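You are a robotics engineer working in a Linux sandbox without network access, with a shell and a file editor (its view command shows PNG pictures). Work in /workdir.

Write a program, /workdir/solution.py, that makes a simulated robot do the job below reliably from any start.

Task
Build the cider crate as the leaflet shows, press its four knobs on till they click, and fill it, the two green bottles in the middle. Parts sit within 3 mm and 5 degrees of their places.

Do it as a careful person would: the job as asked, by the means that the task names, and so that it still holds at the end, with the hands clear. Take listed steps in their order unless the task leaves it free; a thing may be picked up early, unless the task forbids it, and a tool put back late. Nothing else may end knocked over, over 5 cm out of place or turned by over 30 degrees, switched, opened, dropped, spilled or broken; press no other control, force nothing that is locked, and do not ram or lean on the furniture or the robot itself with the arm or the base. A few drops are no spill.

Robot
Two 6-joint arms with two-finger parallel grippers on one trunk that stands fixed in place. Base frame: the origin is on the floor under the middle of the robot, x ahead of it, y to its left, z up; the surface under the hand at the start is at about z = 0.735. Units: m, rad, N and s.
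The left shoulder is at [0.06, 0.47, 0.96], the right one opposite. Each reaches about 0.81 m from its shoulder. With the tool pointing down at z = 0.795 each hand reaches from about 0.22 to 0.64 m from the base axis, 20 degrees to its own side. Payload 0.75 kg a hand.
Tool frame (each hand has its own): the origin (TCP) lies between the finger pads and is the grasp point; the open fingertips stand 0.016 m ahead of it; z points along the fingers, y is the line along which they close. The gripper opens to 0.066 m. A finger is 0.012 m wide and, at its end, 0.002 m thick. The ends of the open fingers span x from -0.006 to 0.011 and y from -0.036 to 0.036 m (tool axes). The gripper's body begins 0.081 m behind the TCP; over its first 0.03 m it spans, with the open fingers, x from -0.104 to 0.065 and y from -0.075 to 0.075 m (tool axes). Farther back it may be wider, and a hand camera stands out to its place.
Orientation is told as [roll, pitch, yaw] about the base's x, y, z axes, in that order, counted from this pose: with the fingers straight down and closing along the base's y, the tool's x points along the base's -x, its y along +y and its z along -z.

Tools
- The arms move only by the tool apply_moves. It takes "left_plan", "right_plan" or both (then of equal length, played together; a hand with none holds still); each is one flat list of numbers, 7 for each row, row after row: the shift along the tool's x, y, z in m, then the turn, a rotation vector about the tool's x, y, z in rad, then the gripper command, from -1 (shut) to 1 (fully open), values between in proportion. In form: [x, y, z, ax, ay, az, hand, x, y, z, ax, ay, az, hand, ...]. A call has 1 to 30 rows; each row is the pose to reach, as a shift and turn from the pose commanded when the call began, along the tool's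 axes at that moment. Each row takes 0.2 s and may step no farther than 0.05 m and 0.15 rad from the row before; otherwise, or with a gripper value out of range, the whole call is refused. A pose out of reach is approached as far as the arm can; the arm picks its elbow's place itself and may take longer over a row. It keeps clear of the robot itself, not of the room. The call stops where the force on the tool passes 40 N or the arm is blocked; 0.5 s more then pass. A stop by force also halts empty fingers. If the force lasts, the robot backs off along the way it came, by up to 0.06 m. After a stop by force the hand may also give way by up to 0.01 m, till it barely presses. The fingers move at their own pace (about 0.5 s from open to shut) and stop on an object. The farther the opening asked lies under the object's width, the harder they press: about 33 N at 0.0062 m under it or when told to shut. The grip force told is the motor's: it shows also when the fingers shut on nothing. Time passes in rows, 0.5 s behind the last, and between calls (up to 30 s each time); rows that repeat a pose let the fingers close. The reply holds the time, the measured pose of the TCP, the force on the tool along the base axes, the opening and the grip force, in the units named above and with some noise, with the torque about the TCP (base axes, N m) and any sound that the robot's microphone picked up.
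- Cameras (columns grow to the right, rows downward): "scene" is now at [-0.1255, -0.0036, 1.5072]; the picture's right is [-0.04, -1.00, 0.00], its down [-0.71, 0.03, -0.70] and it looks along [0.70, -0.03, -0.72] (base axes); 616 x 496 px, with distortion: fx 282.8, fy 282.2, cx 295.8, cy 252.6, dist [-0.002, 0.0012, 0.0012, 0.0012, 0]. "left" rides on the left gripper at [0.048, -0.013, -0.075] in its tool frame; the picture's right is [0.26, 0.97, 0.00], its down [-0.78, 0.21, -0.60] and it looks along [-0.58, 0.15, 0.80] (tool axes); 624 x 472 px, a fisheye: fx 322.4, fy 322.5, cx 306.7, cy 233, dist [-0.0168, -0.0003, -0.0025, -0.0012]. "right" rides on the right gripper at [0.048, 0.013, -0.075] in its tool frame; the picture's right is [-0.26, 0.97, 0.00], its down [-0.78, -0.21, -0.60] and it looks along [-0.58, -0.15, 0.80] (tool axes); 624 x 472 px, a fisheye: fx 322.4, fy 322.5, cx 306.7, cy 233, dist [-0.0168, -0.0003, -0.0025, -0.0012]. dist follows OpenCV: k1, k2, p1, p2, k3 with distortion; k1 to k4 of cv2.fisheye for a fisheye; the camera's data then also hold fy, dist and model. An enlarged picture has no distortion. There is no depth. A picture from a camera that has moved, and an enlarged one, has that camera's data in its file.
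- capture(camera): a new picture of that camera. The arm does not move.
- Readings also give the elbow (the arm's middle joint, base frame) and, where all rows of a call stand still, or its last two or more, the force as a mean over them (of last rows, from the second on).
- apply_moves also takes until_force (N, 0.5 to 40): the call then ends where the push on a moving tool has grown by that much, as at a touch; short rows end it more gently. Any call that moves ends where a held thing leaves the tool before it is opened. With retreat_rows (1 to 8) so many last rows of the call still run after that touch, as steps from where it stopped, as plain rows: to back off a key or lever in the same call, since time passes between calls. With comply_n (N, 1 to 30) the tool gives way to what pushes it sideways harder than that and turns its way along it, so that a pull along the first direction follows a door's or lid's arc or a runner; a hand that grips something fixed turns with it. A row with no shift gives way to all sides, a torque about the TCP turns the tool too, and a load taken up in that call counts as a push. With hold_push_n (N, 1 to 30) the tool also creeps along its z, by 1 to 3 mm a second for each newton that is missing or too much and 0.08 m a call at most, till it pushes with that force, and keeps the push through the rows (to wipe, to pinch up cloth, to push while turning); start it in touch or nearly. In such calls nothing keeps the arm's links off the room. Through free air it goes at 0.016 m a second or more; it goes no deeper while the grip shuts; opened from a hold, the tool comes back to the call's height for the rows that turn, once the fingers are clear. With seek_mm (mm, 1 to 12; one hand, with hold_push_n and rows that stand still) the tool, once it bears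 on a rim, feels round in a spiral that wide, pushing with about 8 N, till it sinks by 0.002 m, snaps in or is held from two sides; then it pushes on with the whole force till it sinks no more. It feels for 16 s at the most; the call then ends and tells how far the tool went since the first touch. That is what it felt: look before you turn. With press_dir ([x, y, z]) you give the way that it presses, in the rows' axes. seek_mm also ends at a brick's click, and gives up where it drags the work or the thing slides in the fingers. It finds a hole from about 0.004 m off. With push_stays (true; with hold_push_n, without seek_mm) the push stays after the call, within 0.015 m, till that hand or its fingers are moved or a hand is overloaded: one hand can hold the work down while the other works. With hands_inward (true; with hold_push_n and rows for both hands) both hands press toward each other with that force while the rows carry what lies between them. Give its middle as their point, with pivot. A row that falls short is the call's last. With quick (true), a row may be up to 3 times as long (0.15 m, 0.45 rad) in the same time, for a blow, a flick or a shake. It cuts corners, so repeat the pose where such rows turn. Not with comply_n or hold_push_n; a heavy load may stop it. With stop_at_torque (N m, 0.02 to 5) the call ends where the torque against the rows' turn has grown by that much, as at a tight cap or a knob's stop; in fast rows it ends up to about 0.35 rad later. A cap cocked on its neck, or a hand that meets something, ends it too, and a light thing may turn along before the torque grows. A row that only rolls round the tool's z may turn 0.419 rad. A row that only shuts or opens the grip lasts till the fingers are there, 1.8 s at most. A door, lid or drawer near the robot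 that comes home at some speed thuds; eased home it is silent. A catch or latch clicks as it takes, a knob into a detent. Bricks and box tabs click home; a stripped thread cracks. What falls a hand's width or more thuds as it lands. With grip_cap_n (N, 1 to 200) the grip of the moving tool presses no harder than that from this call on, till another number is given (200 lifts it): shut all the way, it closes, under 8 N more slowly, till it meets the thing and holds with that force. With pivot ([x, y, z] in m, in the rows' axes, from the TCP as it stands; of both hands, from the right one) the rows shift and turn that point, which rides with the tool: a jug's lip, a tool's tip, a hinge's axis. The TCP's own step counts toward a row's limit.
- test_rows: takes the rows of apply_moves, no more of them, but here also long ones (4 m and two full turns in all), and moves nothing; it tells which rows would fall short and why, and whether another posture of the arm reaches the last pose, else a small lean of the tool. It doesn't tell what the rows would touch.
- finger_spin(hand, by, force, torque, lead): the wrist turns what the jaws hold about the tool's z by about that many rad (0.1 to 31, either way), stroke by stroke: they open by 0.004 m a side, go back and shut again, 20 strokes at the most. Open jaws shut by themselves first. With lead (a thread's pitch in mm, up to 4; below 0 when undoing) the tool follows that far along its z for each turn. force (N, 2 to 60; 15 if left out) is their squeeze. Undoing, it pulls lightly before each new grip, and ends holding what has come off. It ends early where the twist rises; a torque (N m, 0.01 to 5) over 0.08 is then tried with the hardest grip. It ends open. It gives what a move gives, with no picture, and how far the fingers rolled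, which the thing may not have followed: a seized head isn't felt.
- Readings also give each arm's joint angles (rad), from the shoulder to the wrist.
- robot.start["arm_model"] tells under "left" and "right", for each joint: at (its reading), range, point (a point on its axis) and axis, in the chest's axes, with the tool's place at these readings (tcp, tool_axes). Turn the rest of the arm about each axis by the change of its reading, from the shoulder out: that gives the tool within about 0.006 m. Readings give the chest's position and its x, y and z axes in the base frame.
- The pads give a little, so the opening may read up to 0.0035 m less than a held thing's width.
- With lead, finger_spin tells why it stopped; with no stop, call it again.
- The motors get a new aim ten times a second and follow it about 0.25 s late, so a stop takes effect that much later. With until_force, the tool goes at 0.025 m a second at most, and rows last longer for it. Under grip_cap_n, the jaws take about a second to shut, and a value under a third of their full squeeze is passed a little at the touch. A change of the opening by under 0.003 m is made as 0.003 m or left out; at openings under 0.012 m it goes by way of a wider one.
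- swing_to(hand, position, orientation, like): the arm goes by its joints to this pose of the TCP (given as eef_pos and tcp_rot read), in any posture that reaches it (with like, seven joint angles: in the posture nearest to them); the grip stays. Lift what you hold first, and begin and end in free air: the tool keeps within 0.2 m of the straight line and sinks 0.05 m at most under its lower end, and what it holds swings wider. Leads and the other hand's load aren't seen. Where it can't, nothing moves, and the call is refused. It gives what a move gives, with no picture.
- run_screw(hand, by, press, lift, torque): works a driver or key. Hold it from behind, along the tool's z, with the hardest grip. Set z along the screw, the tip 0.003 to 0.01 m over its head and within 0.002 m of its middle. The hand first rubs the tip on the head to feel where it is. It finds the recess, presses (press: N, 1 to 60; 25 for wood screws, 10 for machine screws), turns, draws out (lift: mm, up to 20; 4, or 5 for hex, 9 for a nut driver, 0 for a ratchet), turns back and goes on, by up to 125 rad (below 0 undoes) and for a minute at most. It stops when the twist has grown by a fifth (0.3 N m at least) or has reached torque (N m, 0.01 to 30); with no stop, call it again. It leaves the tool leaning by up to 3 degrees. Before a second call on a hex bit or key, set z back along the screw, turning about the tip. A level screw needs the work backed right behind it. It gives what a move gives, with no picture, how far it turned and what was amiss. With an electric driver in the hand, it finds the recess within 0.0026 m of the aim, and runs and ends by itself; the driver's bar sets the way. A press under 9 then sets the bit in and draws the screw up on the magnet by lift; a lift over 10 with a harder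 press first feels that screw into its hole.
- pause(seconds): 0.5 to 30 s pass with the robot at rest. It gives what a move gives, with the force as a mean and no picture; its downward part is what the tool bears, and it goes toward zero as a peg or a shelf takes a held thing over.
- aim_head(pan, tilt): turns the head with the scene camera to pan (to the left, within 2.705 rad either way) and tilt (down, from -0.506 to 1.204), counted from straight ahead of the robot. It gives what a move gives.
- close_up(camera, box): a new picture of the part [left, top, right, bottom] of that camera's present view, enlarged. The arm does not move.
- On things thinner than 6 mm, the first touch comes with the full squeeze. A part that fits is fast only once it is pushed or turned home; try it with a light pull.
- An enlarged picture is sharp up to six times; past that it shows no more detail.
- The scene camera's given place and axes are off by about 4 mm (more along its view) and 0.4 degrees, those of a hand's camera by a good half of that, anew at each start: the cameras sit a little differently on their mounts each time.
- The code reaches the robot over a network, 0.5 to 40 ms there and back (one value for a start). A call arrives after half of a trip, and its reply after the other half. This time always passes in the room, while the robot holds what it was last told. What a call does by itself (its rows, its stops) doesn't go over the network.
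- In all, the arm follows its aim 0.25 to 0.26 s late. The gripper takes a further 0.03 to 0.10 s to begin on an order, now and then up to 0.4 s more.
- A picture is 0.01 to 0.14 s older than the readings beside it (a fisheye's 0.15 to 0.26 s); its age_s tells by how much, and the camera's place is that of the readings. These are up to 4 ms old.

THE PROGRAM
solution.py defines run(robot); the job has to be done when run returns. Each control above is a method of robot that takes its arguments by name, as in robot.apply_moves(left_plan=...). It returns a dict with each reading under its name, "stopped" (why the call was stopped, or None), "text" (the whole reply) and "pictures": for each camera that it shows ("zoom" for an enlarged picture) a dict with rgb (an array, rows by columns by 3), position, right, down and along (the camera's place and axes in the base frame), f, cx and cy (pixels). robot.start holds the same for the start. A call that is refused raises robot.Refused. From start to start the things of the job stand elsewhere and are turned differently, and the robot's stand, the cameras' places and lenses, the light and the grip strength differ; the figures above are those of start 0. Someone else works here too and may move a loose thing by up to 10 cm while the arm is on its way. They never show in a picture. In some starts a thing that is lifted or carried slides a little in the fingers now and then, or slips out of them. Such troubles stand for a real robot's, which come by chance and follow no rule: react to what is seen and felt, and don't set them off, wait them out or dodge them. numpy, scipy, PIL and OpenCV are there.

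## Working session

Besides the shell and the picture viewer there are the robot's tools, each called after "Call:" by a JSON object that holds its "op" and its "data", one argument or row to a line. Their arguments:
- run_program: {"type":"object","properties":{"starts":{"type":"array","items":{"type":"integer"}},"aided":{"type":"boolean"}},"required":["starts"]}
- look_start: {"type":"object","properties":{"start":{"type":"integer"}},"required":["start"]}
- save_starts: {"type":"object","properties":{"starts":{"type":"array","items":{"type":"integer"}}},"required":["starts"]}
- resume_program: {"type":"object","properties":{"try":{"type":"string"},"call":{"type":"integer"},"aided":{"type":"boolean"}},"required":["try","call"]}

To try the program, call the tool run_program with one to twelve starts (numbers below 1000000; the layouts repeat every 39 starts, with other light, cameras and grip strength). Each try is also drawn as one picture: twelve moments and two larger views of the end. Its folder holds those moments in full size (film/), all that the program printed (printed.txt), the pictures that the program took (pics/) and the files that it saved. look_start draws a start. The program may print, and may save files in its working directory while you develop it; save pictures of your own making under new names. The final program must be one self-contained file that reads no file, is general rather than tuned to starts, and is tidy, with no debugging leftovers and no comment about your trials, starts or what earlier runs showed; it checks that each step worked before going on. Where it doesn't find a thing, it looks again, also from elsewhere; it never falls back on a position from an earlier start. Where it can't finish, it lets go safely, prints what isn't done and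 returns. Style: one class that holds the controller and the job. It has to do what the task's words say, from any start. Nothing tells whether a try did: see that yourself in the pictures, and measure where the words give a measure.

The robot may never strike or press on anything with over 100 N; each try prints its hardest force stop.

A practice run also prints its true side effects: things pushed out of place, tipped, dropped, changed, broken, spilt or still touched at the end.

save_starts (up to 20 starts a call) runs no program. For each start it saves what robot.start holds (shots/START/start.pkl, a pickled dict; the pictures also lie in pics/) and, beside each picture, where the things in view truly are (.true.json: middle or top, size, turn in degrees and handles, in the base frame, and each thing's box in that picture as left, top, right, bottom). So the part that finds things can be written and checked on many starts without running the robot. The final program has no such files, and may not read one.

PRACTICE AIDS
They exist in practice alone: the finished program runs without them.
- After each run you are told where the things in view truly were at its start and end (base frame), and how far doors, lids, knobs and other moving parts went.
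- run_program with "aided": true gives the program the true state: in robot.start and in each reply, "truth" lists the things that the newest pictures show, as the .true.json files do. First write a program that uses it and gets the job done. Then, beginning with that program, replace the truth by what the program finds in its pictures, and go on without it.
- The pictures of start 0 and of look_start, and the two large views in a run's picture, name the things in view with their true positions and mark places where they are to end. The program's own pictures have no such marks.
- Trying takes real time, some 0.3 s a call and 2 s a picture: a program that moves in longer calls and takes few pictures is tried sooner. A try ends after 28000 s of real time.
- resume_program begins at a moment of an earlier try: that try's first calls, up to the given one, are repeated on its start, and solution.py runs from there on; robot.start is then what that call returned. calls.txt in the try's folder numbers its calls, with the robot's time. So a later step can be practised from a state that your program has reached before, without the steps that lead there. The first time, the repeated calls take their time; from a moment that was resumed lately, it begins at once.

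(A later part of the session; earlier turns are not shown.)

```bash
cd /workdir; cat src/p4_kit.py; cat src/p3_arms.py
```

```text
# ---------------------------------------------------------------- the kit and its leaflet

def part(count, width=0.0, weight=0.0, top=0.0, grip=0.0, offsets=(0,), leans=(0,), room=(0, 0)):
    """How many there are, and how to handle one.

    width: where it is gripped; weight: in N; top: its height; grip: the height that the
    fingertips reach down to; offsets along it and leans (degrees): the grips to choose from;
    room: half length and width of the patch that the hand needs round it.
    """
    return Record(**locals())


SLAT_LEANS = (0, 10, 20, 30, 40)
KIT = {
    "leaflet": part(1),
    "rack": part(1),
    "crate": part(1, 0.006, 2.8, BOARD_TOP, 0.044, (0, -0.018, -0.03), (0, 12, 24, 35, 42, 48, 54)),
    "divider": part(2, 0.006, 0.2, DIVIDER_HEIGHT, 0.036, (-0.022, 0.022, -0.036, 0.036),
                    (0, 12, 24, 36), (0.07, 0.05)),
    "short": part(4, SLAT_WIDTH, 0.2, SLAT_HEIGHT, 0.004, (0, -0.03, 0.03, -0.042, 0.042),
                  SLAT_LEANS, (0.03, 0.06)),
    "long": part(4, SLAT_WIDTH, 0.3, SLAT_HEIGHT, 0.004, (0, -0.03, 0.03, -0.064, 0.064),
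                 SLAT_LEANS, (0.03, 0.06)),
    "knob": part(4, 2 * KNOB_RADIUS, 0.1, KNOB_HEIGHT, 0.005, (0,), (0, 12, 24, 34, 42), (0.04, 0.04)),
    "bottle": part(6, 0.028, 3.9, BOTTLE_HEIGHT, 0.145, (0,), (0, 10, 20, 30, 38, 45, 52), (0.04, 0.04)),
}
FINGER_ROOM = 0.014                     # how much wider than a thing the fingers open round it
ELBOW_ROOM = 0.16                       # a bottle that is nearer to a thing may be in the hand's way
HOVER = 0.016                           # how high a thing waits above where it will first touch
WALL_TOP = FLOOR_TOP + 4 * SLAT_HEIGHT

# The leaflet's steps: kind, the height it rests at, the heights at which it meets its guides,
# and its places (x, y, yaw) in the crate.
SHORT_SIDES = [(x, 0, np.pi / 2) for x in (-POST_X, POST_X)]
LONG_SIDES = [(0, y, 0) for y in (-POST_Y, POST_Y)]
STEPS = [
    ("divider", FLOOR_TOP, (BOARD_TOP, BOARD_TOP - 0.03), [(x, 0, np.pi / 2) for x in (-SLOT_X, SLOT_X)]),
    ("short", FLOOR_TOP, (POST_TOP,), SHORT_SIDES),
    ("long", FLOOR_TOP + SLAT_HEIGHT, (POST_TOP,), LONG_SIDES),
    ("short", FLOOR_TOP + 2 * SLAT_HEIGHT, (POST_TOP,), SHORT_SIDES),
    ("long", FLOOR_TOP + 3 * SLAT_HEIGHT, (POST_TOP,), LONG_SIDES),
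    ("knob", WALL_TOP, (POST_TOP,), list(product((-POST_X, POST_X), (-POST_Y, POST_Y), (0,)))),
    ("bottle", FLOOR_TOP, (WALL_TOP,), list(product((-CELL_X, 0, CELL_X), (-CELL_Y, CELL_Y), (0,)))),
]
SITES = [Record(step=step, kind=kind, pose=upright(x, y, level, yaw), name=(step, x, y),
                entries=[rim - level for rim in rims],
                glass=("brown" if x else "green") if kind == "bottle" else None)
         for step, (kind, level, rims, places) in enumerate(STEPS) for x, y, yaw in places]

# What it costs, in the units of strain, to handle a thing once more.
HANDLING = {"crate": 4.0, "short": 2.0, "long": 2.0, "knob": 2.0, "bottle": 3.0}
HOPELESS = 100.0
HEAVY = 2.0                             # N


def grips_for(kind):
    """The tool poses, in a thing's own frame, at which it may be held, and what each costs."""
    spec = KIT[kind]
    offset, lean = (grid.ravel() for grid in np.meshgrid(spec.offsets, np.radians(spec.leans)))
    tips = np.column_stack([offset, 0 * offset, spec.grip + 0.005 * np.sin(lean)])
    tools = tool_at(tips, 0.0, lean) @ pose((-0.0035, 0, -0.016))
    tools[:, 0, 3] += 0.011 * np.sin(lean)
    return tools, (10 + 15 * spec.weight) * np.abs(offset) + 1.5 * lean ** 2


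def turns_of(kind):
    """The turns about its upright axis that leave a thing looking the same."""
    count = 24 if kind in ROUND else 2
    return upright(0, 0, 0, np.linspace(0, 2 * np.pi, count, endpoint=False))


def all_grips(kind):
    """The tool poses for every turn (rows) and grip (columns) of a thing, and the grips' costs."""
    grips, costs = grips_for(kind)
    return turns_of(kind)[:, None] @ grips, costs


def room_in_crate(kind, where, step):
    """For all grips on a thing in the crate, the cost of the hand's want of room at that step."""
    frame = upright(0.5, 0, TABLE)
    built = [body_of(SHAPES[site.glass or site.kind], frame @ site.pose) for site in SITES if site.step < step]
    hand = hand_skin(round(1000 * (KIT[kind].width + FINGER_ROOM)))
    maps = height_maps([body_of(SHAPES["crate"], frame), *built])
    return crowding(maps, carry(frame @ where @ all_grips(kind)[0], hand))


def rough_effort(arm, kind, places, room, rise, tops=None):
    """The least cost of holding a thing above each of many places, by reach and by tall things."""
    grips, costs = all_grips(kind)
    usable = np.isfinite(costs + room) & np.ones(grips.shape[:2], bool)
    tools = raised(places, rise)[:, None] @ grips[usable]
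    costs = (np.broadcast_to(costs + room, usable.shape)[usable] + stretch(arm, tools, KIT[kind].weight) +
             (np.maximum(0.34 - length(wrist_of(arm, tools)), 0) / 0.05) ** 2)
    if tops is not None:
        palms = carry(tools, [(-0.02, 0, -0.1)])[..., 0, :]
        low = (tops < palms[..., 2].min() - rise - 0.04).astype(np.uint8)
        costs[CELL * read_map(cv2.distanceTransform(low, cv2.DIST_L2, 5), palms) < 0.095] = np.inf
    return costs.min(-1, initial=HOPELESS)


def alike(a, b, distance):
    """Whether two poses of the crate are much the same, either way round."""
    return length((a - b)[:3, 3]) < distance and abs(wrap(yaw_of(a) - yaw_of(b), np.pi)) < 9 * distance


def footprint(form, frames, half=None):
    """Middles, axes and half sizes of a shape's outline on the table, or of a patch round it."""
    half = (form.high - form.low)[:2] / 2 if half is None else np.array(half)
    return carry(frames, [form.middle])[..., 0, :2], frames[..., :2, :2], half + 0.006


def overlap(many, one):
    (middles, axes, half), (middle, other_axes, other_half) = many, one
    gap, mixed = middles - middle, np.abs(axes.swapaxes(-1, -2) @ other_axes)
    return ((np.abs(np.einsum("...i,...ij->...j", gap, axes)) < half + mixed @ other_half).all(-1) &
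            (np.abs(gap @ other_axes) < other_half + half @ mixed).all(-1))


def in_the_way(thing, frames, other):
    """At which of the frames a thing would overlap another, or leave no room to grip either."""
    mine = footprint(thing.shape, frames), footprint(thing.shape, frames, KIT[thing.kind].room)
    theirs = footprint(other.shape, other.pose), footprint(other.shape, other.pose, KIT[other.kind].room)
    return overlap(mine[0], theirs[0]) | overlap(mine[1], theirs[0]) | overlap(mine[0], theirs[1])


def spots_on(table, form, spacing, headings):
    """A grid of poses at which a shape stands wholly on the table."""
    grid = np.meshgrid(np.arange(0.24, 0.6, spacing), np.arange(-0.7, 0.7, spacing),
                       np.arange(headings) * np.pi / headings)
    frames = upright(grid[0].ravel(), grid[1].ravel(), TABLE, grid[2].ravel())
    corners = carry(frames, np.where(CORNERS, form.high, form.low))
    return frames[read_map(table, corners).min(-1) > 0.008]


# ---------------------------------------------------------------- arms

UPPER_ARM, FOREARM, HAND, CRANK = 0.3059, 0.300, 0.1997, 0.1957
FULL_OPENING = 0.066
FARTHEST = 0.592                        # from shoulder to wrist
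EASY_BURDEN, TOP_BURDEN = 10.0, 10.7    # N m; past the second the shoulder's motor cannot lift
JOINT_LOW = np.array([-2.0, -1.6, 0.3, -2.4, 0.22, -2.9])
JOINT_HIGH = np.array([2.0, 1.2, 2.7, 2.4, 2.1, 2.9])
STIFFNESS = np.array([43.0, 265.0, 227.0, 10.4, 37.0, 10.4])        # N m per rad

# An arm's errors: six joint offsets, a shift of its base, a lasting offset of the tool, and a
# passing one that holds only near the posture and load at which it was seen.
ERROR_SPREAD = np.array([0.02, 0.025, 0.03, 0.05, 0.05, 0.05] + [0.005] * 3 +
                        [0.003] * 3 + [0.03] * 3 + [0.0012] * 3 + [0.005] * 3)
PASSING = slice(15, 21)


def link_poses(arm, joints):
    """Poses of upper arm, forearm and tool, as the joint readings have them."""
    q = np.moveaxis(joints, -1, 0)
    swing = about(2, q[0])
    upper, fore = swing @ about(1, q[1] + CRANK), swing @ about(1, q[1] + q[2])
    tool = fore @ about(2, q[3]) @ about(1, q[4]) @ about(2, q[5])
    elbow = arm.shoulder + UPPER_ARM * upper[..., 2]
    return (pose(arm.shoulder, upper), pose(elbow, fore),
            pose(elbow + FOREARM * fore[..., 2] + HAND * tool[..., 2], tool))


def wrist_of(arm, tools):
    return tools[..., :3, 3] - HAND * tools[..., :3, 2] - arm.shoulder


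def joints_of(arm, tools):
    """The joint readings at which the tool reads these poses; the arm stretches if out of reach."""
    x, y, z = np.moveaxis(wrist_of(arm, tools), -1, 0)
    square = x * x + y * y + z * z
    bend = np.arccos(np.clip((square - UPPER_ARM ** 2 - FOREARM ** 2) / (2 * UPPER_ARM * FOREARM), -1, 1))
    lean = (np.arctan2(np.hypot(x, y), z) -
            np.arctan2(FOREARM * np.sin(bend), UPPER_ARM + FOREARM * np.cos(bend)))
    swing = np.arctan2(y, x)
    m = (about(2, swing) @ about(1, lean + bend)).swapaxes(-1, -2) @ tools[..., :3, :3]
    return np.stack([swing, lean - CRANK, bend + CRANK, np.arctan2(m[..., 1, 2], m[..., 0, 2]),
                     np.arccos(np.clip(m[..., 2, 2], -1, 1)),
                     np.arctan2(m[..., 2, 1], -m[..., 2, 0])], -1)


def true_tool(arm, joints, errors):
    tool = link_poses(arm, joints + errors[:6])[2]
    return shifted(tool, errors[6:9]) @ untwist(errors[9:15] + errors[PASSING])


def joints_for(arm, tools):
    """The joint readings at which the tool truly has these poses, as far as its errors are known."""
    errors = arm.errors
    tools = shifted(tools, -errors[6:9]) @ inverse(untwist(errors[9:15] + errors[PASSING]))
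    return joints_of(arm, tools) - errors[:6]


def error_slopes(arm):
    """How the tool's true pose, along its own axes, depends on the arm's errors."""
    back = inverse(true_tool(arm, arm.joints, arm.errors))
    return np.array([twist(back @ true_tool(arm, arm.joints, arm.errors + 1e-6 * change))
                     for change in np.eye(len(arm.errors))]).T / 1e-6


def joint_lag(arm, joints, headings, load):
    """How far the aim must lead the joints to bear gravity, friction and a load (N, downward)."""
    _, fore, tool = link_poses(arm, joints)
    nudged = link_poses(arm, joints[:, None] + 1e-6 * np.eye(6))[2]
    lever = (nudged[..., 2, 3] - tool[:, None, 2, 3]) / 1e-6
    hand_out = -lever[:, 2] - FOREARM * length(fore[:, :2, 2])
    outer = -lever[:, 2] - 0.7 * hand_out
    whole = lever[:, 2] - lever[:, 1] + 0.55 * outer + 0.035 * hand_out
    sag = lever * (0, 0, 0, 0.029, 0.018, 0)
    sag[:, 1], sag[:, 2] = -0.042 * whole - 0.004, 0.022 - 0.105 * outer
    friction = np.tile((0.0017, 0.006, 0.006, 0.0027, 0.0032, 0.0025), (len(joints), 1))
    friction[:, 1] += 0.020 * whole + 0.4 * abs(load * lever[:, 1]) / STIFFNESS[1] * (load > 0)
    return sag + headings * friction + load * lever / STIFFNESS


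def gentle_joints(arm, frame, goal, span):
    """Joint readings that bring a frame on the tool close to its goal, sparing stiff joints.

    Turning the shoulder or elbow back through its friction jolts the hand, so the wrist makes
    up for them where a little height and tilt are the only price. span weighs the heading.
    """
    joints = joints_for(arm, goal @ inverse(frame))
    nearby = [true_tool(arm, joints + 1e-6 * change, arm.errors) @ frame for change in np.eye(6)]
    slopes = np.array([(*(near - goal)[:3, 3], *turn_of(near @ inverse(goal))) for near in nearby])
    slopes = (slopes * (1, 1, 0.4, 0.06, 0.06, span)).T / 1e-6
    options = []
    for shoulder, elbow in product((False, True), repeat=2):
        still = np.array([False, shoulder, elbow, False, False, False])
        change = still * (arm.joints - joints)
        change[~still] = np.linalg.lstsq(slopes[:, ~still], -slopes @ change, rcond=None)[0]
        reversing = (joints + change - arm.joints) * arm.headings < -1e-6
        jolt = reversing[1:3] @ (0.001, 0.0005) + 0.02 * np.abs(joints + change - arm.joints)[1:3].sum()
        options.append((length(slopes @ change) + jolt, joints + change))
    return min(options, key=lambda option: option[0])[1]


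def burden(arm, tools, load):
    """The moment on the shoulder, from the arm's own weight and from a load in N."""
    wrist = wrist_of(arm, tools)
    out = length(wrist[..., :2])
    bend = np.arccos(np.minimum(length(wrist) / (UPPER_ARM + FOREARM), 1))
    elbow = UPPER_ARM * np.sin(np.arctan2(out, wrist[..., 2]) - bend)
    tip = out + HAND * (tools[..., :2, 2] * wrist[..., :2]).sum(-1) / out
    return 8.47 * elbow + 7.52 * out + (3.92 + load) * tip - 0.11


def stretch(arm, tools, load):
    """The cost of reaching so far with a load: 0 when easy, infinite when it is too much."""
    away, moment = length(wrist_of(arm, tools)), burden(arm, tools, load)
    cost = (np.maximum(away - 0.55, 0) / 0.024) ** 2 + (np.maximum(moment - EASY_BURDEN, 0) / 0.4) ** 2
    return np.where((away < FARTHEST) & (moment < TOP_BURDEN), cost, np.inf)


def strain(arm, tools, load):
    """How awkward tool poses are for an arm, by their reach and by the ends of the joints' ranges."""
    joints = joints_for(arm, tools)
    slack = np.minimum(joints - JOINT_LOW, JOINT_HIGH - joints)
    tight = np.clip(1 - slack / (0.3, 0.2, 0.3, 1.3, 0.35, 1.2), 0, None)
    too_straight = joints[..., 2] < CRANK + 0.4
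    return np.where((slack.min(-1) < 0) | too_straight, np.inf, (tight ** 2).sum(-1) + stretch(arm, tools, load))


def tool_at(place, yaw, lean=0.0):
    """A tool pose whose fingers lean from straight down toward the heading yaw."""
    return pose(place, about(2, yaw) @ about(1, -np.asarray(lean)) @ DOWN)


def sweep(arm, start, end, step):
    """Tool poses from one pose to another, by the way round that the wrist can roll."""
    bearings = [np.arctan2(*wrist_of(arm, tool)[1::-1]) for tool in (start, end)]
    rolls = [wrap(yaw_of(tool) - bearing) for tool, bearing in zip((start, end), bearings)]
    spin = rolls[1] + bearings[1] - rolls[0] - bearings[0]
    rest = turn_of(start[:3, :3].T @ about(2, -spin) @ end[:3, :3])
    shift = end[:3, 3] - start[:3, 3]
    count = int(np.ceil(max(length(shift), 0.22 * np.hypot(spin, length(rest)), 1e-6) / step))
    share = np.arange(1, count + 1)[:, None] / count
    return pose(start[:3, 3] + share * shift,
                about(2, share[:, 0] * spin) @ start[:3, :3] @ turn(share * rest))


def within_reach(arm, tools, reach):
    """The poses, drawn in level toward the shoulder wherever the wrist would be too far out."""
    wrist = wrist_of(arm, tools)
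    allowed = np.sqrt(np.maximum(reach ** 2 - wrist[..., 2] ** 2, 0.01))
    excess = np.maximum(length(wrist[..., :2]) - allowed, 0)
    return shifted(tools, -excess[..., None] * unit(wrist * (1, 1, 0)))


def within_strength(arm, tools, load):
    """The poses, drawn in level toward the shoulder wherever it could not lift the load."""
    too_much = burden(arm, tools, load) > TOP_BURDEN - 0.02
    for _ in range(3):
        excess = too_much * (burden(arm, tools, load) - TOP_BURDEN + 0.3) / 25
        tools = shifted(tools, -excess[..., None] * unit(wrist_of(arm, tools) * (1, 1, 0)))
    return tools


def slowed(arm, joints):
    """Rows of joint readings, with more put in wherever a burdened shoulder has to rise."""
    rows = [arm.joints]
    for row in joints:
        step = row - rows[-1]
        spare = TOP_BURDEN + 0.2 - burden(arm, link_poses(arm, rows[-1])[2], arm.load)
        count = 1 + int(max(-step[1], 0) / max(0.02 * spare, 0.005))
        rows += [row - step * k / count for k in reversed(range(count))]
    return np.array(rows[1:])


# ---------------------------------------------------------------- room to move

MARGINS = np.array([0.0, 0.002, 0.004, 0.008, 0.014, 0.022])
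CROWDING = np.array([np.inf, 3.0, 1.5, 0.7, 0.3, 0.1, 0.0])     # cost by the number of margins kept
PLATFORM = np.array(list(product((0, 0.2), (-0.7, 0.7), [0.832])))   # the robot's own, under its arms


def solids(form):
    """Point sets whose hulls together cover a shape; cones come in slices."""
    angle = np.linspace(0, 2 * np.pi, 12, endpoint=False)
    circle = 1.02 * np.column_stack([np.cos(angle), np.sin(angle), 0 * angle])
    result = []
    for corners in form.corners:
        lower, upper = corners[0::2], corners[1::2]
        count = 1 + int(length((upper - lower)[:, :2]).max() / 0.01)
        result += [np.vstack([lower + (upper - lower) * (k + j) / count for j in (0, 1)])
                   for k in range(count)]
    for x, y, z0, z1, r0, r1 in form.cones[:, :6]:
        count = 1 + int(min(abs(r1 - r0), z1 - z0) / 0.004)
        rims = [(x, y, z0 + (z1 - z0) * k / count) + (r0 + (r1 - r0) * k / count) * circle
                for k in range(count + 1)]
        result += [np.vstack(pair) for pair in zip(rims, rims[1:])]
    return result


def height_maps(bodies):
    """For each of the margins, the height below which a point comes too near to a body or the robot."""
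    top = np.zeros(MAP_SIZE, np.float32)
    pieces = [PLATFORM] + [carry(body.pose, solid) for body in bodies for solid in solids(body.shape)]
    for piece in sorted(pieces, key=lambda points: points[:, 2].max()):
        cells = np.rint(16 * (piece[:, 1::-1] - MAP_CORNER[::-1]) / CELL).astype(np.int32)
        cv2.fillConvexPoly(top, cv2.convexHull(cells), piece[:, 2].max(), shift=4)
    maps = [np.maximum(top, np.float32(TABLE - 0.001))]
    for margin, more in zip(MARGINS[1:], np.diff(MARGINS)):
        radius = round(more / CELL)
        disc = np.hypot(*np.indices((2 * radius + 1,) * 2) - radius) < radius + 0.3
        top = cv2.dilate(top, disc.astype(np.uint8))
        maps.append(np.maximum(top + np.float32(0.3 * margin), maps[0]))
    return np.array(maps)


def read_map(maps, points):
    cells = np.rint((points[..., :2] - MAP_CORNER) / CELL).astype(int)
    return maps[..., cells[..., 0].clip(0, MAP_SIZE[0] - 1), cells[..., 1].clip(0, MAP_SIZE[1] - 1)]


def crowding(maps, points):
    """Cost of how near each set of points comes to the bodies: infinite where it touches one."""
    return CROWDING[(points[..., 2] > read_map(maps, points)).all(-1).sum(0)]


def skin(form, spacing=0.012):
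    """Points all over a shape's surface, close enough that no post can pass between them."""
    points = [form.points[::2]]
    for corners, face in product(form.corners, BLOCK_FACES):
        a, b, c, d = corners[face]
        u, v = (np.linspace(0, 1, 2 + int(length(side) / spacing))[:, None] for side in (b - a, c - a))
        near, far = a + u * (b - a), c + u * (d - c)
        points.append((near + v[:, None] * (far - near)).reshape(-1, 3))
    points = np.concatenate(points)
    return points[np.unique(np.rint(points / (spacing / 2)), axis=0, return_index=True)[1]]


@lru_cache(maxsize=None)
def hand_skin(opening_mm):
    """Points on the hand, and across the root of the fingers, where no post can enter."""
    root = shape([block((-0.02, -0.02, -0.062), (0.026, 0.02, -0.06), METAL)])
    return np.vstack([skin(hand_shape(opening_mm)), skin(root)])


def arm_points(arm, tools, opening):
    """Points of the hand and along the forearm's underside, for each pose of the tool."""
    fore = link_poses(arm, joints_for(arm, tools) + arm.errors[:6])[1]
    under = [(0.036, y, z) for y in (-0.025, 0, 0.025) for z in np.linspace(0.1, FOREARM + 0.03, 12)]
    return np.concatenate([carry(tools, hand_skin(round(1000 * opening))), carry(fore, under)], -2)
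```

```bash
cd /workdir; cat dev/kin.py dev/dbg.py dev/x3.py dev/kall dev/lg dev/sv.py dev/st.py
```

```text
"planner on a layout, with perfect arms and no vision"
import sys,pickle,time; sys.path[:0]=['/workdir/dev']
from sol import *
def w(T): return '(%.3f %.3f %.0f)'%(*T[:2,3],np.degrees(yaw_of(T)))
class Kin(CrateBuilder):
    def __init__(s,n):
        st=pickle.load(open(f'/workdir/shots/{n}/start.pkl','rb')); super().__init__(Record(start=st)); s.log=[]
        L,table=pickle.load(open(f'/workdir/lay/{n}.pkl','rb')); s.table=table.astype(np.float32)
        for k,g,P in L:
            o=body_of(SHAPES[g or k],P,k); o.glass=g
            s.things.append(o)
        s.crate=s.all_of('crate')[0]; rng=np.random.default_rng(n)
        for a in s.arms.values(): s.follow(a,[joints_for(a,s.rest_pose(a))])
    def follow(s,arm,joints,free=True,push=0):
        arm.joints=np.array(joints[-1]); arm.opening=KIT[arm.held.kind].width if arm.held else arm.grip; arm.reading=link_poses(arm,arm.joints)[2]; s.update_links(arm)
    def lower(s,arm,frame,goal,stops,span): s.follow(arm,[joints_for(arm,goal@inverse(frame))]); return 0
    def set_grip(s,arm,o): arm.grip=o; arm.opening=o or s.way.spec.width
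    def press(s,knob): knob.pressed=True
    def rehearse(s,st,lim):
        t=time.time(); r=super().rehearse(st,lim); s.log.append('{%s=%.0f %.0fs}'%(w(st),r,time.time()-t)); return r
    def look(s,arm,beliefs=(),scene=None): return Record(found={id(t):99*np.eye(3) for t in s.things},expected={id(t):99*np.eye(3) for t in s.things})
    def inspect(s,way,base,target): return s.look(way.arm),True
    def pick(s,way):
        s.way=way; lean=np.degrees(np.pi-tilt_of(way.grip)); a=way.arm
        far=max(length(wrist_of(a,T)) for T in (raised(way.thing.pose@way.grip,.03),raised(way.goal@way.grip,way.rise)))
        tag=(way.thing.kind[:2] if way.final else '@'*bool(way.site)+way.thing.kind.upper())
        s.log.append('%s%s%.0f:%.1f'%(tag,'<>'[a.name=='right'],lean,way.cost)+('' if way.site else w(way.thing.pose)+w(way.goal))+('!%.3f'%far if far>.583 else '')+('~slide' if burden(a,way.thing.pose@way.grip,s.weight(way.thing))>TOP_BURDEN else ''))
        s.worst=max(getattr(s,'worst',0),way.cost); super().pick(way)
if __name__=='__main__':
  for n in map(int,sys.argv[1:]):
    t=time.time(); b=Kin(n); k=0
    try:
        while b.open_sites() and k<45: b.advance(); k+=1
    except RuntimeError as e: b.log.append('FAIL '+str(e)+' '+str(b.open_sites()[0].kind))
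    print(n,'%.0fs'%(time.time()-t),k,'worst %.1f'%getattr(b,'worst',0),' '.join(b.log),flush=True)
import os, pickle, sys, time, traceback
sys.path.insert(0, '/workdir/dev')
import viz
np.set_printoptions(precision=1, suppress=True, linewidth=200)
S = Record(**globals())
LOG = open('log.txt', 'w', buffering=1)
MOVES = open('moves.pkl', 'wb')
def sc(r, t): return '%d/%d %.2f' % (np.trace(r.found[id(t)]), np.trace(r.expected[id(t)]), agreement(r, t))
def mm(a): return np.round(1e3*np.asarray(a), 1)
def where(T): return '(%.4f %.4f %.4f yaw %.1f tilt %.1f)' % (*T[:3,3], np.degrees(yaw_of(T)), np.degrees(min(tilt_of(T), np.pi-tilt_of(T))))
class Spy:
    def __init__(s, r): s.r = r; s.start = r.start; s.Refused = r.Refused; s.n = 0; s.last = r.start; s.spent = 0; s.truth = []
    def __getattr__(s, name):
        def f(**k):
            s.n += 1; t = time.time(); out = getattr(s.r, name)(**k); s.spent += time.time() - t
            if 'time' in out: s.last = out
            if out.get('truth') and name in ('capture', 'close_up'): s.truth += out['truth']['things'] if isinstance(out['truth'], dict) else out['truth']
            if out.get('stopped'): print('   !! call', s.n, name, 'STOPPED', out['stopped'], file=LOG)
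            for line in out.get('text', '').split('\n'):
                if any(w in line.lower() for w in ('sound', 'heard', 'microphone', 'click', 'thud')): print('   ~~ call', s.n, line, [k for k in out if not k.startswith(('left', 'right'))], file=LOG)
            return out
        return f
class Debug(CrateBuilder):
    def __init__(s, robot): super().__init__(Spy(robot)); s.t0 = time.time()
    def say(s, *a): print('[%d %.0fs]' % (s.robot.n, s.robot.last['time']), *a, file=LOG)
    def send(s, arm, commands, **options):
        q = arm.joints; r = super().send(arm, commands, **options)
        pickle.dump(dict(n=s.robot.n, arm=arm.name, q0=q, q=arm.joints, aims=joints_of(arm, np.array(commands)), F=arm.force, T=r[arm.name+'_torque'], load=arm.load, stopped=r['stopped'], opening=arm.opening, grip=r[arm.name+'_gripper_force']), MOVES); MOVES.flush()
        return r
    def follow(s, arm, joints, free=True, push=0.0):
        r = super().follow(arm, joints, free, push); T = true_tool(arm, np.array(joints[-1]), arm.errors)
        s.say('     ', arm.name[0], len(joints), 'rows' if free else 'ROWS', 'z %.1f' % (1e3*(arm.hand.pose[2,3]-TABLE)), 'miss', mm(arm.hand.pose[:3,3]-T[:3,3]), mm(turn_of(arm.hand.pose @ inverse(T))), 'F', arm.force, 'open %.1f' % (1e3*arm.opening), *(['push', push] if push else []))
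        return r
    def lower(s, arm, frame, goal, stops, span):
        n = s.robot.n; h = super().lower(arm, frame, goal, stops, span); here = arm.hand.pose @ frame
        s.say('    lower', s.robot.n - n, 'calls, ends', mm((here-goal)[:3,3]), mm(turn_of(here @ inverse(goal))))
        return h
    def look(s, arm, beliefs=(), scene=()):
        h = arm.hand.pose; bodies = [x for x in s.parts() if any(x is b.body or x is b.base for b in beliefs)]; old = [b.pose for b in bodies]
        before = pickle.dumps((s.things, s.arms, s.head, s.crate, arm.name, beliefs)); s.robot.truth = []; r = super().look(arm, beliefs, scene)
        if s.robot.truth: pickle.dump(s.robot.truth, open('truth_%04d.pkl' % s.robot.n, 'wb'))
        pickle.dump((before, [v.picture for v in r.views]), open('look_%04d.pkl' % s.robot.n, 'wb'))
        bad = [t.kind + ' ' + sc(r, t) for t in s.parts() if refuted(r, t)]
        s.say('    look', arm.name[0], 'hand', mm(arm.hand.pose[:3,3]-h[:3,3]), mm(turn_of(arm.hand.pose @ inverse(h))), sc(r, arm.hand),
              'all %d/%d' % (np.trace(sum(r.found.values())), np.trace(sum(r.expected.values()))), *(['REFUTED', bad] if bad else []))
        for b, o in zip(bodies, old):
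            s.say('         ', b.kind, mm((b.pose-o)[:3,3]), mm(turn_of(b.pose @ inverse(o))), 'sd', mm(np.sqrt(np.diag(r.scatter[id(b)]))[:3]), sc(r, b))
        if bodies: s.measured = beliefs[0].body.pose
        viz.tile([viz.overlay(S, v, s.parts() + [arm.hand], 1) for v in r.views], 'look_%04d.jpg' % s.robot.n, len(r.views))
        return r
    def transfer(s, way):
        s.say('WAY', way.arm.name, way.thing.kind, way.site.name if way.site else '-', '' if way.final else 'RELAY', 'cost %.1f lean %.0f' % (way.cost, 180-np.degrees(tilt_of(way.grip))), where(way.thing.pose), where(way.goal))
        super().transfer(way)
        if way.site:
            e = inverse(s.crate.pose @ way.site.pose) @ (way.thing.pose if way.thing.kind == 'knob' else s.measured)
            s.say('PLACED', way.thing.kind, way.final, mm(e[:3,3]), 'tilt %.1f' % np.degrees(tilt_of(e)))
    def press(s, knob):
        s.say('PRESS', knob.site)
        try: super().press(knob)
        finally: s.say('PRESSED', s.snapped)
    def rehearse(s, st, lim):
        t = time.time(); r = super().rehearse(st, lim); s.say('REHEARSE', where(st), '%.1f %.0fs' % (r, time.time()-t)); return r
    def recover(s):
        try: super().recover()
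        except Exception as e: s.say('TROUBLE in recover', repr(e)); raise
    def table_views(s):
        before = pickle.dumps((s.things, s.arms, s.head, s.crate)); v = super().table_views()
        pickle.dump((before, [x.picture for x in v]), open('table_%04d.pkl' % s.robot.n, 'wb')); return v
    def keep(s): pickle.dump({k: v for k, v in vars(s).items() if k != 'robot' and not callable(v)}, open('state_%04d.pkl' % s.robot.n, 'wb'))
    def advance(s):
        s.keep()
        try: super().advance()
        except Exception as e: s.say('TROUBLE', repr(e), '' if isinstance(e, RuntimeError) else traceback.format_exc()); raise
    def load(s, f):
        vars(s).update(pickle.load(open(f, 'rb'))); s.robot.n = int(f[-8:-4]); s.t0 = time.time()
        s.room = {site.name: room_in_crate(site.kind, site.pose, site.step) for site in SITES}
        for t in s.things: t.shape = SHAPES[t.glass or t.kind]
        ride_along(s.things)
    def survey(s):
        old = list(s.things); P = [t.pose for t in old]
        try: super().survey()
        finally: s.say('SURVEY head', mm(twist(inverse(s.head_belief.expected) @ s.head.pose)), 'new', [(t.kind, where(t.pose)) for t in s.things if not any(t is o for o in old)] if old else len(s.things), 'gone', [(o.kind, where(p)) for o, p in zip(old, P) if not any(t is o for t in s.things)],
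                       'moved', [(o.kind, mm((o.pose-p)[:2,3]).tolist()) for o, p in zip(old, P) if length((o.pose-p)[:2,3]) > .003 and not o.carrier], 'missing', s.missing())
    def end(s):
        print(*['  %s %s %s %s' % (t.kind, t.glass or '', t.site or '', where(t.pose)) for t in s.things], sep='\n', file=open('things.txt', 'w'))
        print('real %.0f s, in calls %.0f s; open sites %d' % (time.time()-s.t0, s.robot.spent, len(s.open_sites())))
RESUME = None
def run(robot):
    b=Debug(robot)
    try:
        if RESUME: b.load('/workdir/runs/'+RESUME)
        b.run()
        b.keep()
    except Exception: print(traceback.format_exc()[-700:])
    finally: b.end()
#!/bin/bash
cd /workdir; export OMP_NUM_THREADS=1
python dev/kin.py $(seq 0 2 38) > v/k1.txt 2>&1 & python dev/kin.py $(seq 1 2 37) > v/k2.txt 2>&1; wait
cat v/k1.txt v/k2.txt | sort -n | python -c "
import sys,re
for l in sys.stdin:
    p=l.split(); print(' '.join(p[:5]), re.findall(r'\)=(\d+)',l), 'FAIL'+l.split('FAIL')[1].strip() if 'FAIL' in l else '', 'slide'*l.count('slide'), '@'*l.count('@'))
"
#!/bin/bash
# usage: dev/lg RUN_startN from to [pattern-to-drop] [width]
d=$(ls -d /workdir/runs/$1* | head -1)
awk -v a=$2 -v b=$3 '{ if (match($0,/^\[[0-9]+/)) n=substr($0,2,RLENGTH-1)+0; if (n>=a && n<=b) print }' $d/log.txt | sed -E 's/ +/ /g; s/\[ /[/g; s/ \]/]/g; s/\(left hand\).*//; s/\(right hand\).*//; s/ tilt 0.0//g; s/ 0.7350//g; s/ yaw//g' | grep -vE "${4:-^$}" | cut -c1-${5:-150}
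"replay the first survey of a run from its table pickle"
import sys,pickle,glob,time; sys.path[:0]=['/workdir/dev']
import sol; from sol import *
import viz
S=Record(**vars(sol))
def w(T): return '(%.3f %.3f %.0f)'%(*T[:2,3],np.degrees(yaw_of(T)))
def sc(r,t): return '%d/%d %.2f'%(np.trace(r.found[id(t)]),np.trace(r.expected[id(t)]),agreement(r,t))
class Sv(CrateBuilder):
    def __init__(s,f,verbose=()):
        before,s.pics=pickle.load(open(f,'rb')); s.things,s.arms,s.head,s.crate=pickle.loads(before); s.table=None; s.verbose=verbose
        s.head_belief=belief(s.head,(0.004,0.004,0.009,0.007,0.007,0.007))
    def park(s,arm): pass
    def table_views(s): s.views=[s.view(p,s.head,pose()) for p in s.pics]; return s.views
    def settle(s,views,thing,spread,reach=16):
        p=thing.pose; r=super().settle(views,thing,spread,reach)
        if thing.kind in s.verbose: print('  ',thing.kind,w(p),'->',w(thing.pose),sc(r,thing),np.round(1e3*twist(inverse(s.head_belief.expected)@s.head.pose),1))
        return r
    def draw(s,f): viz.tile([viz.overlay(S,v,s.things,1) for v in s.views],f,3)
def first(n): return sorted(glob.glob(f'/workdir/runs/02[4-6]_start{n}/table_*.pkl')+glob.glob(f'/workdir/runs/019_start{n}/table_*.pkl'))[0]
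import json
NAMES={'crate floor':'crate','short slat':'short','long slat':'long','cross divider':'divider','stubby cider bottle':'bottle','stubby apple juice bottle':'bottle'}
def errors(b,n):
    T=json.load(open(f'/workdir/shots/{int(n)%39}/pics/000_scene.true.json'))['things']; out=[]
    for t in T:
        k=NAMES[t['name']]; c=[x for x in b.all_of(k)]
        if not c: continue
        x=min(c,key=lambda x:length(x.pose[:2,3]-t['centre'][:2])); e=x.pose[:2,3]-t['centre'][:2]
        if k=='bottle' and (x.glass=='green')!=('apple' in t['name']): print('WRONG GLASS')
        out.append((k,e,np.array(t['centre'][:2])))
    E=np.array([e for _,e,_ in out]); A=np.array([[1,*c] for _,_,c in out]); wt=np.array([k in('long','short','crate') for k,_,_ in out])*.9+.1
    R=E-A@np.linalg.lstsq(A*wt[:,None],E*wt[:,None],rcond=None)[0]
    return ' '.join('%s %.1f'%(k[:2],1e3*max([length(r) for (kk,_,_),r in zip(out,R) if kk==k],default=0)) for k in ('long','short','divider','bottle'))
if __name__=='__main__':
    for n in sys.argv[2:]:
        b=Sv(first(n),sys.argv[1].split(',')); t=time.time()
        try: b.survey(); r=''
        except RuntimeError as e: r=str(e)
        fit=fit_poses(b.views,b.things,[b.head_belief],())
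        print(n,r,len(b.things),b.missing(),'%.0fs'%(time.time()-t),errors(b,n),'| agr',' '.join('%s %.2f'%(k[:2],min([agreement(fit,x) for x in b.all_of(k)],default=0)) for k in SOUGHT),flush=True); b.draw(f'/workdir/v/sv_{n}.jpg')
        if int(n)>11: pickle.dump(([(t.kind,t.glass,t.pose) for t in b.things], b.table.astype(np.float16)), open(f'/workdir/lay/{n}.pkl','wb'))
"load a saved state into the offline planner"
import sys,pickle; sys.path[:0]=['/workdir/dev']
from kin import *
import sol
def state(run,n):
    b=Kin(int(run.split('start')[1])%39); vars(b).update({k:v for k,v in pickle.load(open(f'/workdir/runs/{run}/state_{n:04d}.pkl','rb')).items() if k not in('room','table')})
    for t in b.things: t.shape=SHAPES[t.glass or t.kind]
    for a in b.arms.values(): a.failures=getattr(a,'failures',[])
    return b
if __name__=='__main__':
    np.set_printoptions(precision=3,suppress=True,linewidth=200)
    for run,n in zip(sys.argv[1::2],sys.argv[2::2]):
        b=state(run,int(n)); sites=b.next_sites(); print(run,n,'crate',w(b.crate.pose),'station',w(b.station),[s.name for s in sites],[(a.name,a.errors[:6]) for a in b.arms.values()])
        for t in b.loose(sites[0]):
            print('  ',w(t.pose),'in',sorted('%s%.1f'%(x.arm.name[0],x.cost) for x in b.ways_in([t],sites))[:3],'aside',sorted('%s%.1f'%(x.arm.name[0],x.cost) for x in b.ways_aside(t,sites))[:3])
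        g,c=all_grips(sites[0].kind)
        for s in sites:
            for a in b.arms.values():
                T=b.crate.pose@s.pose@g; H=raised(T,s.entries[0]+HOVER); print('  site',s.name,a.name,'strain %.1f'%(b.room[s.name]+strain(a,H,.2)+c).min(),'effort %.1f'%b.effort(a,KIT[s.kind],T,c,.2,s.entries[0]+HOVER,height_maps(b.things)).min())
```

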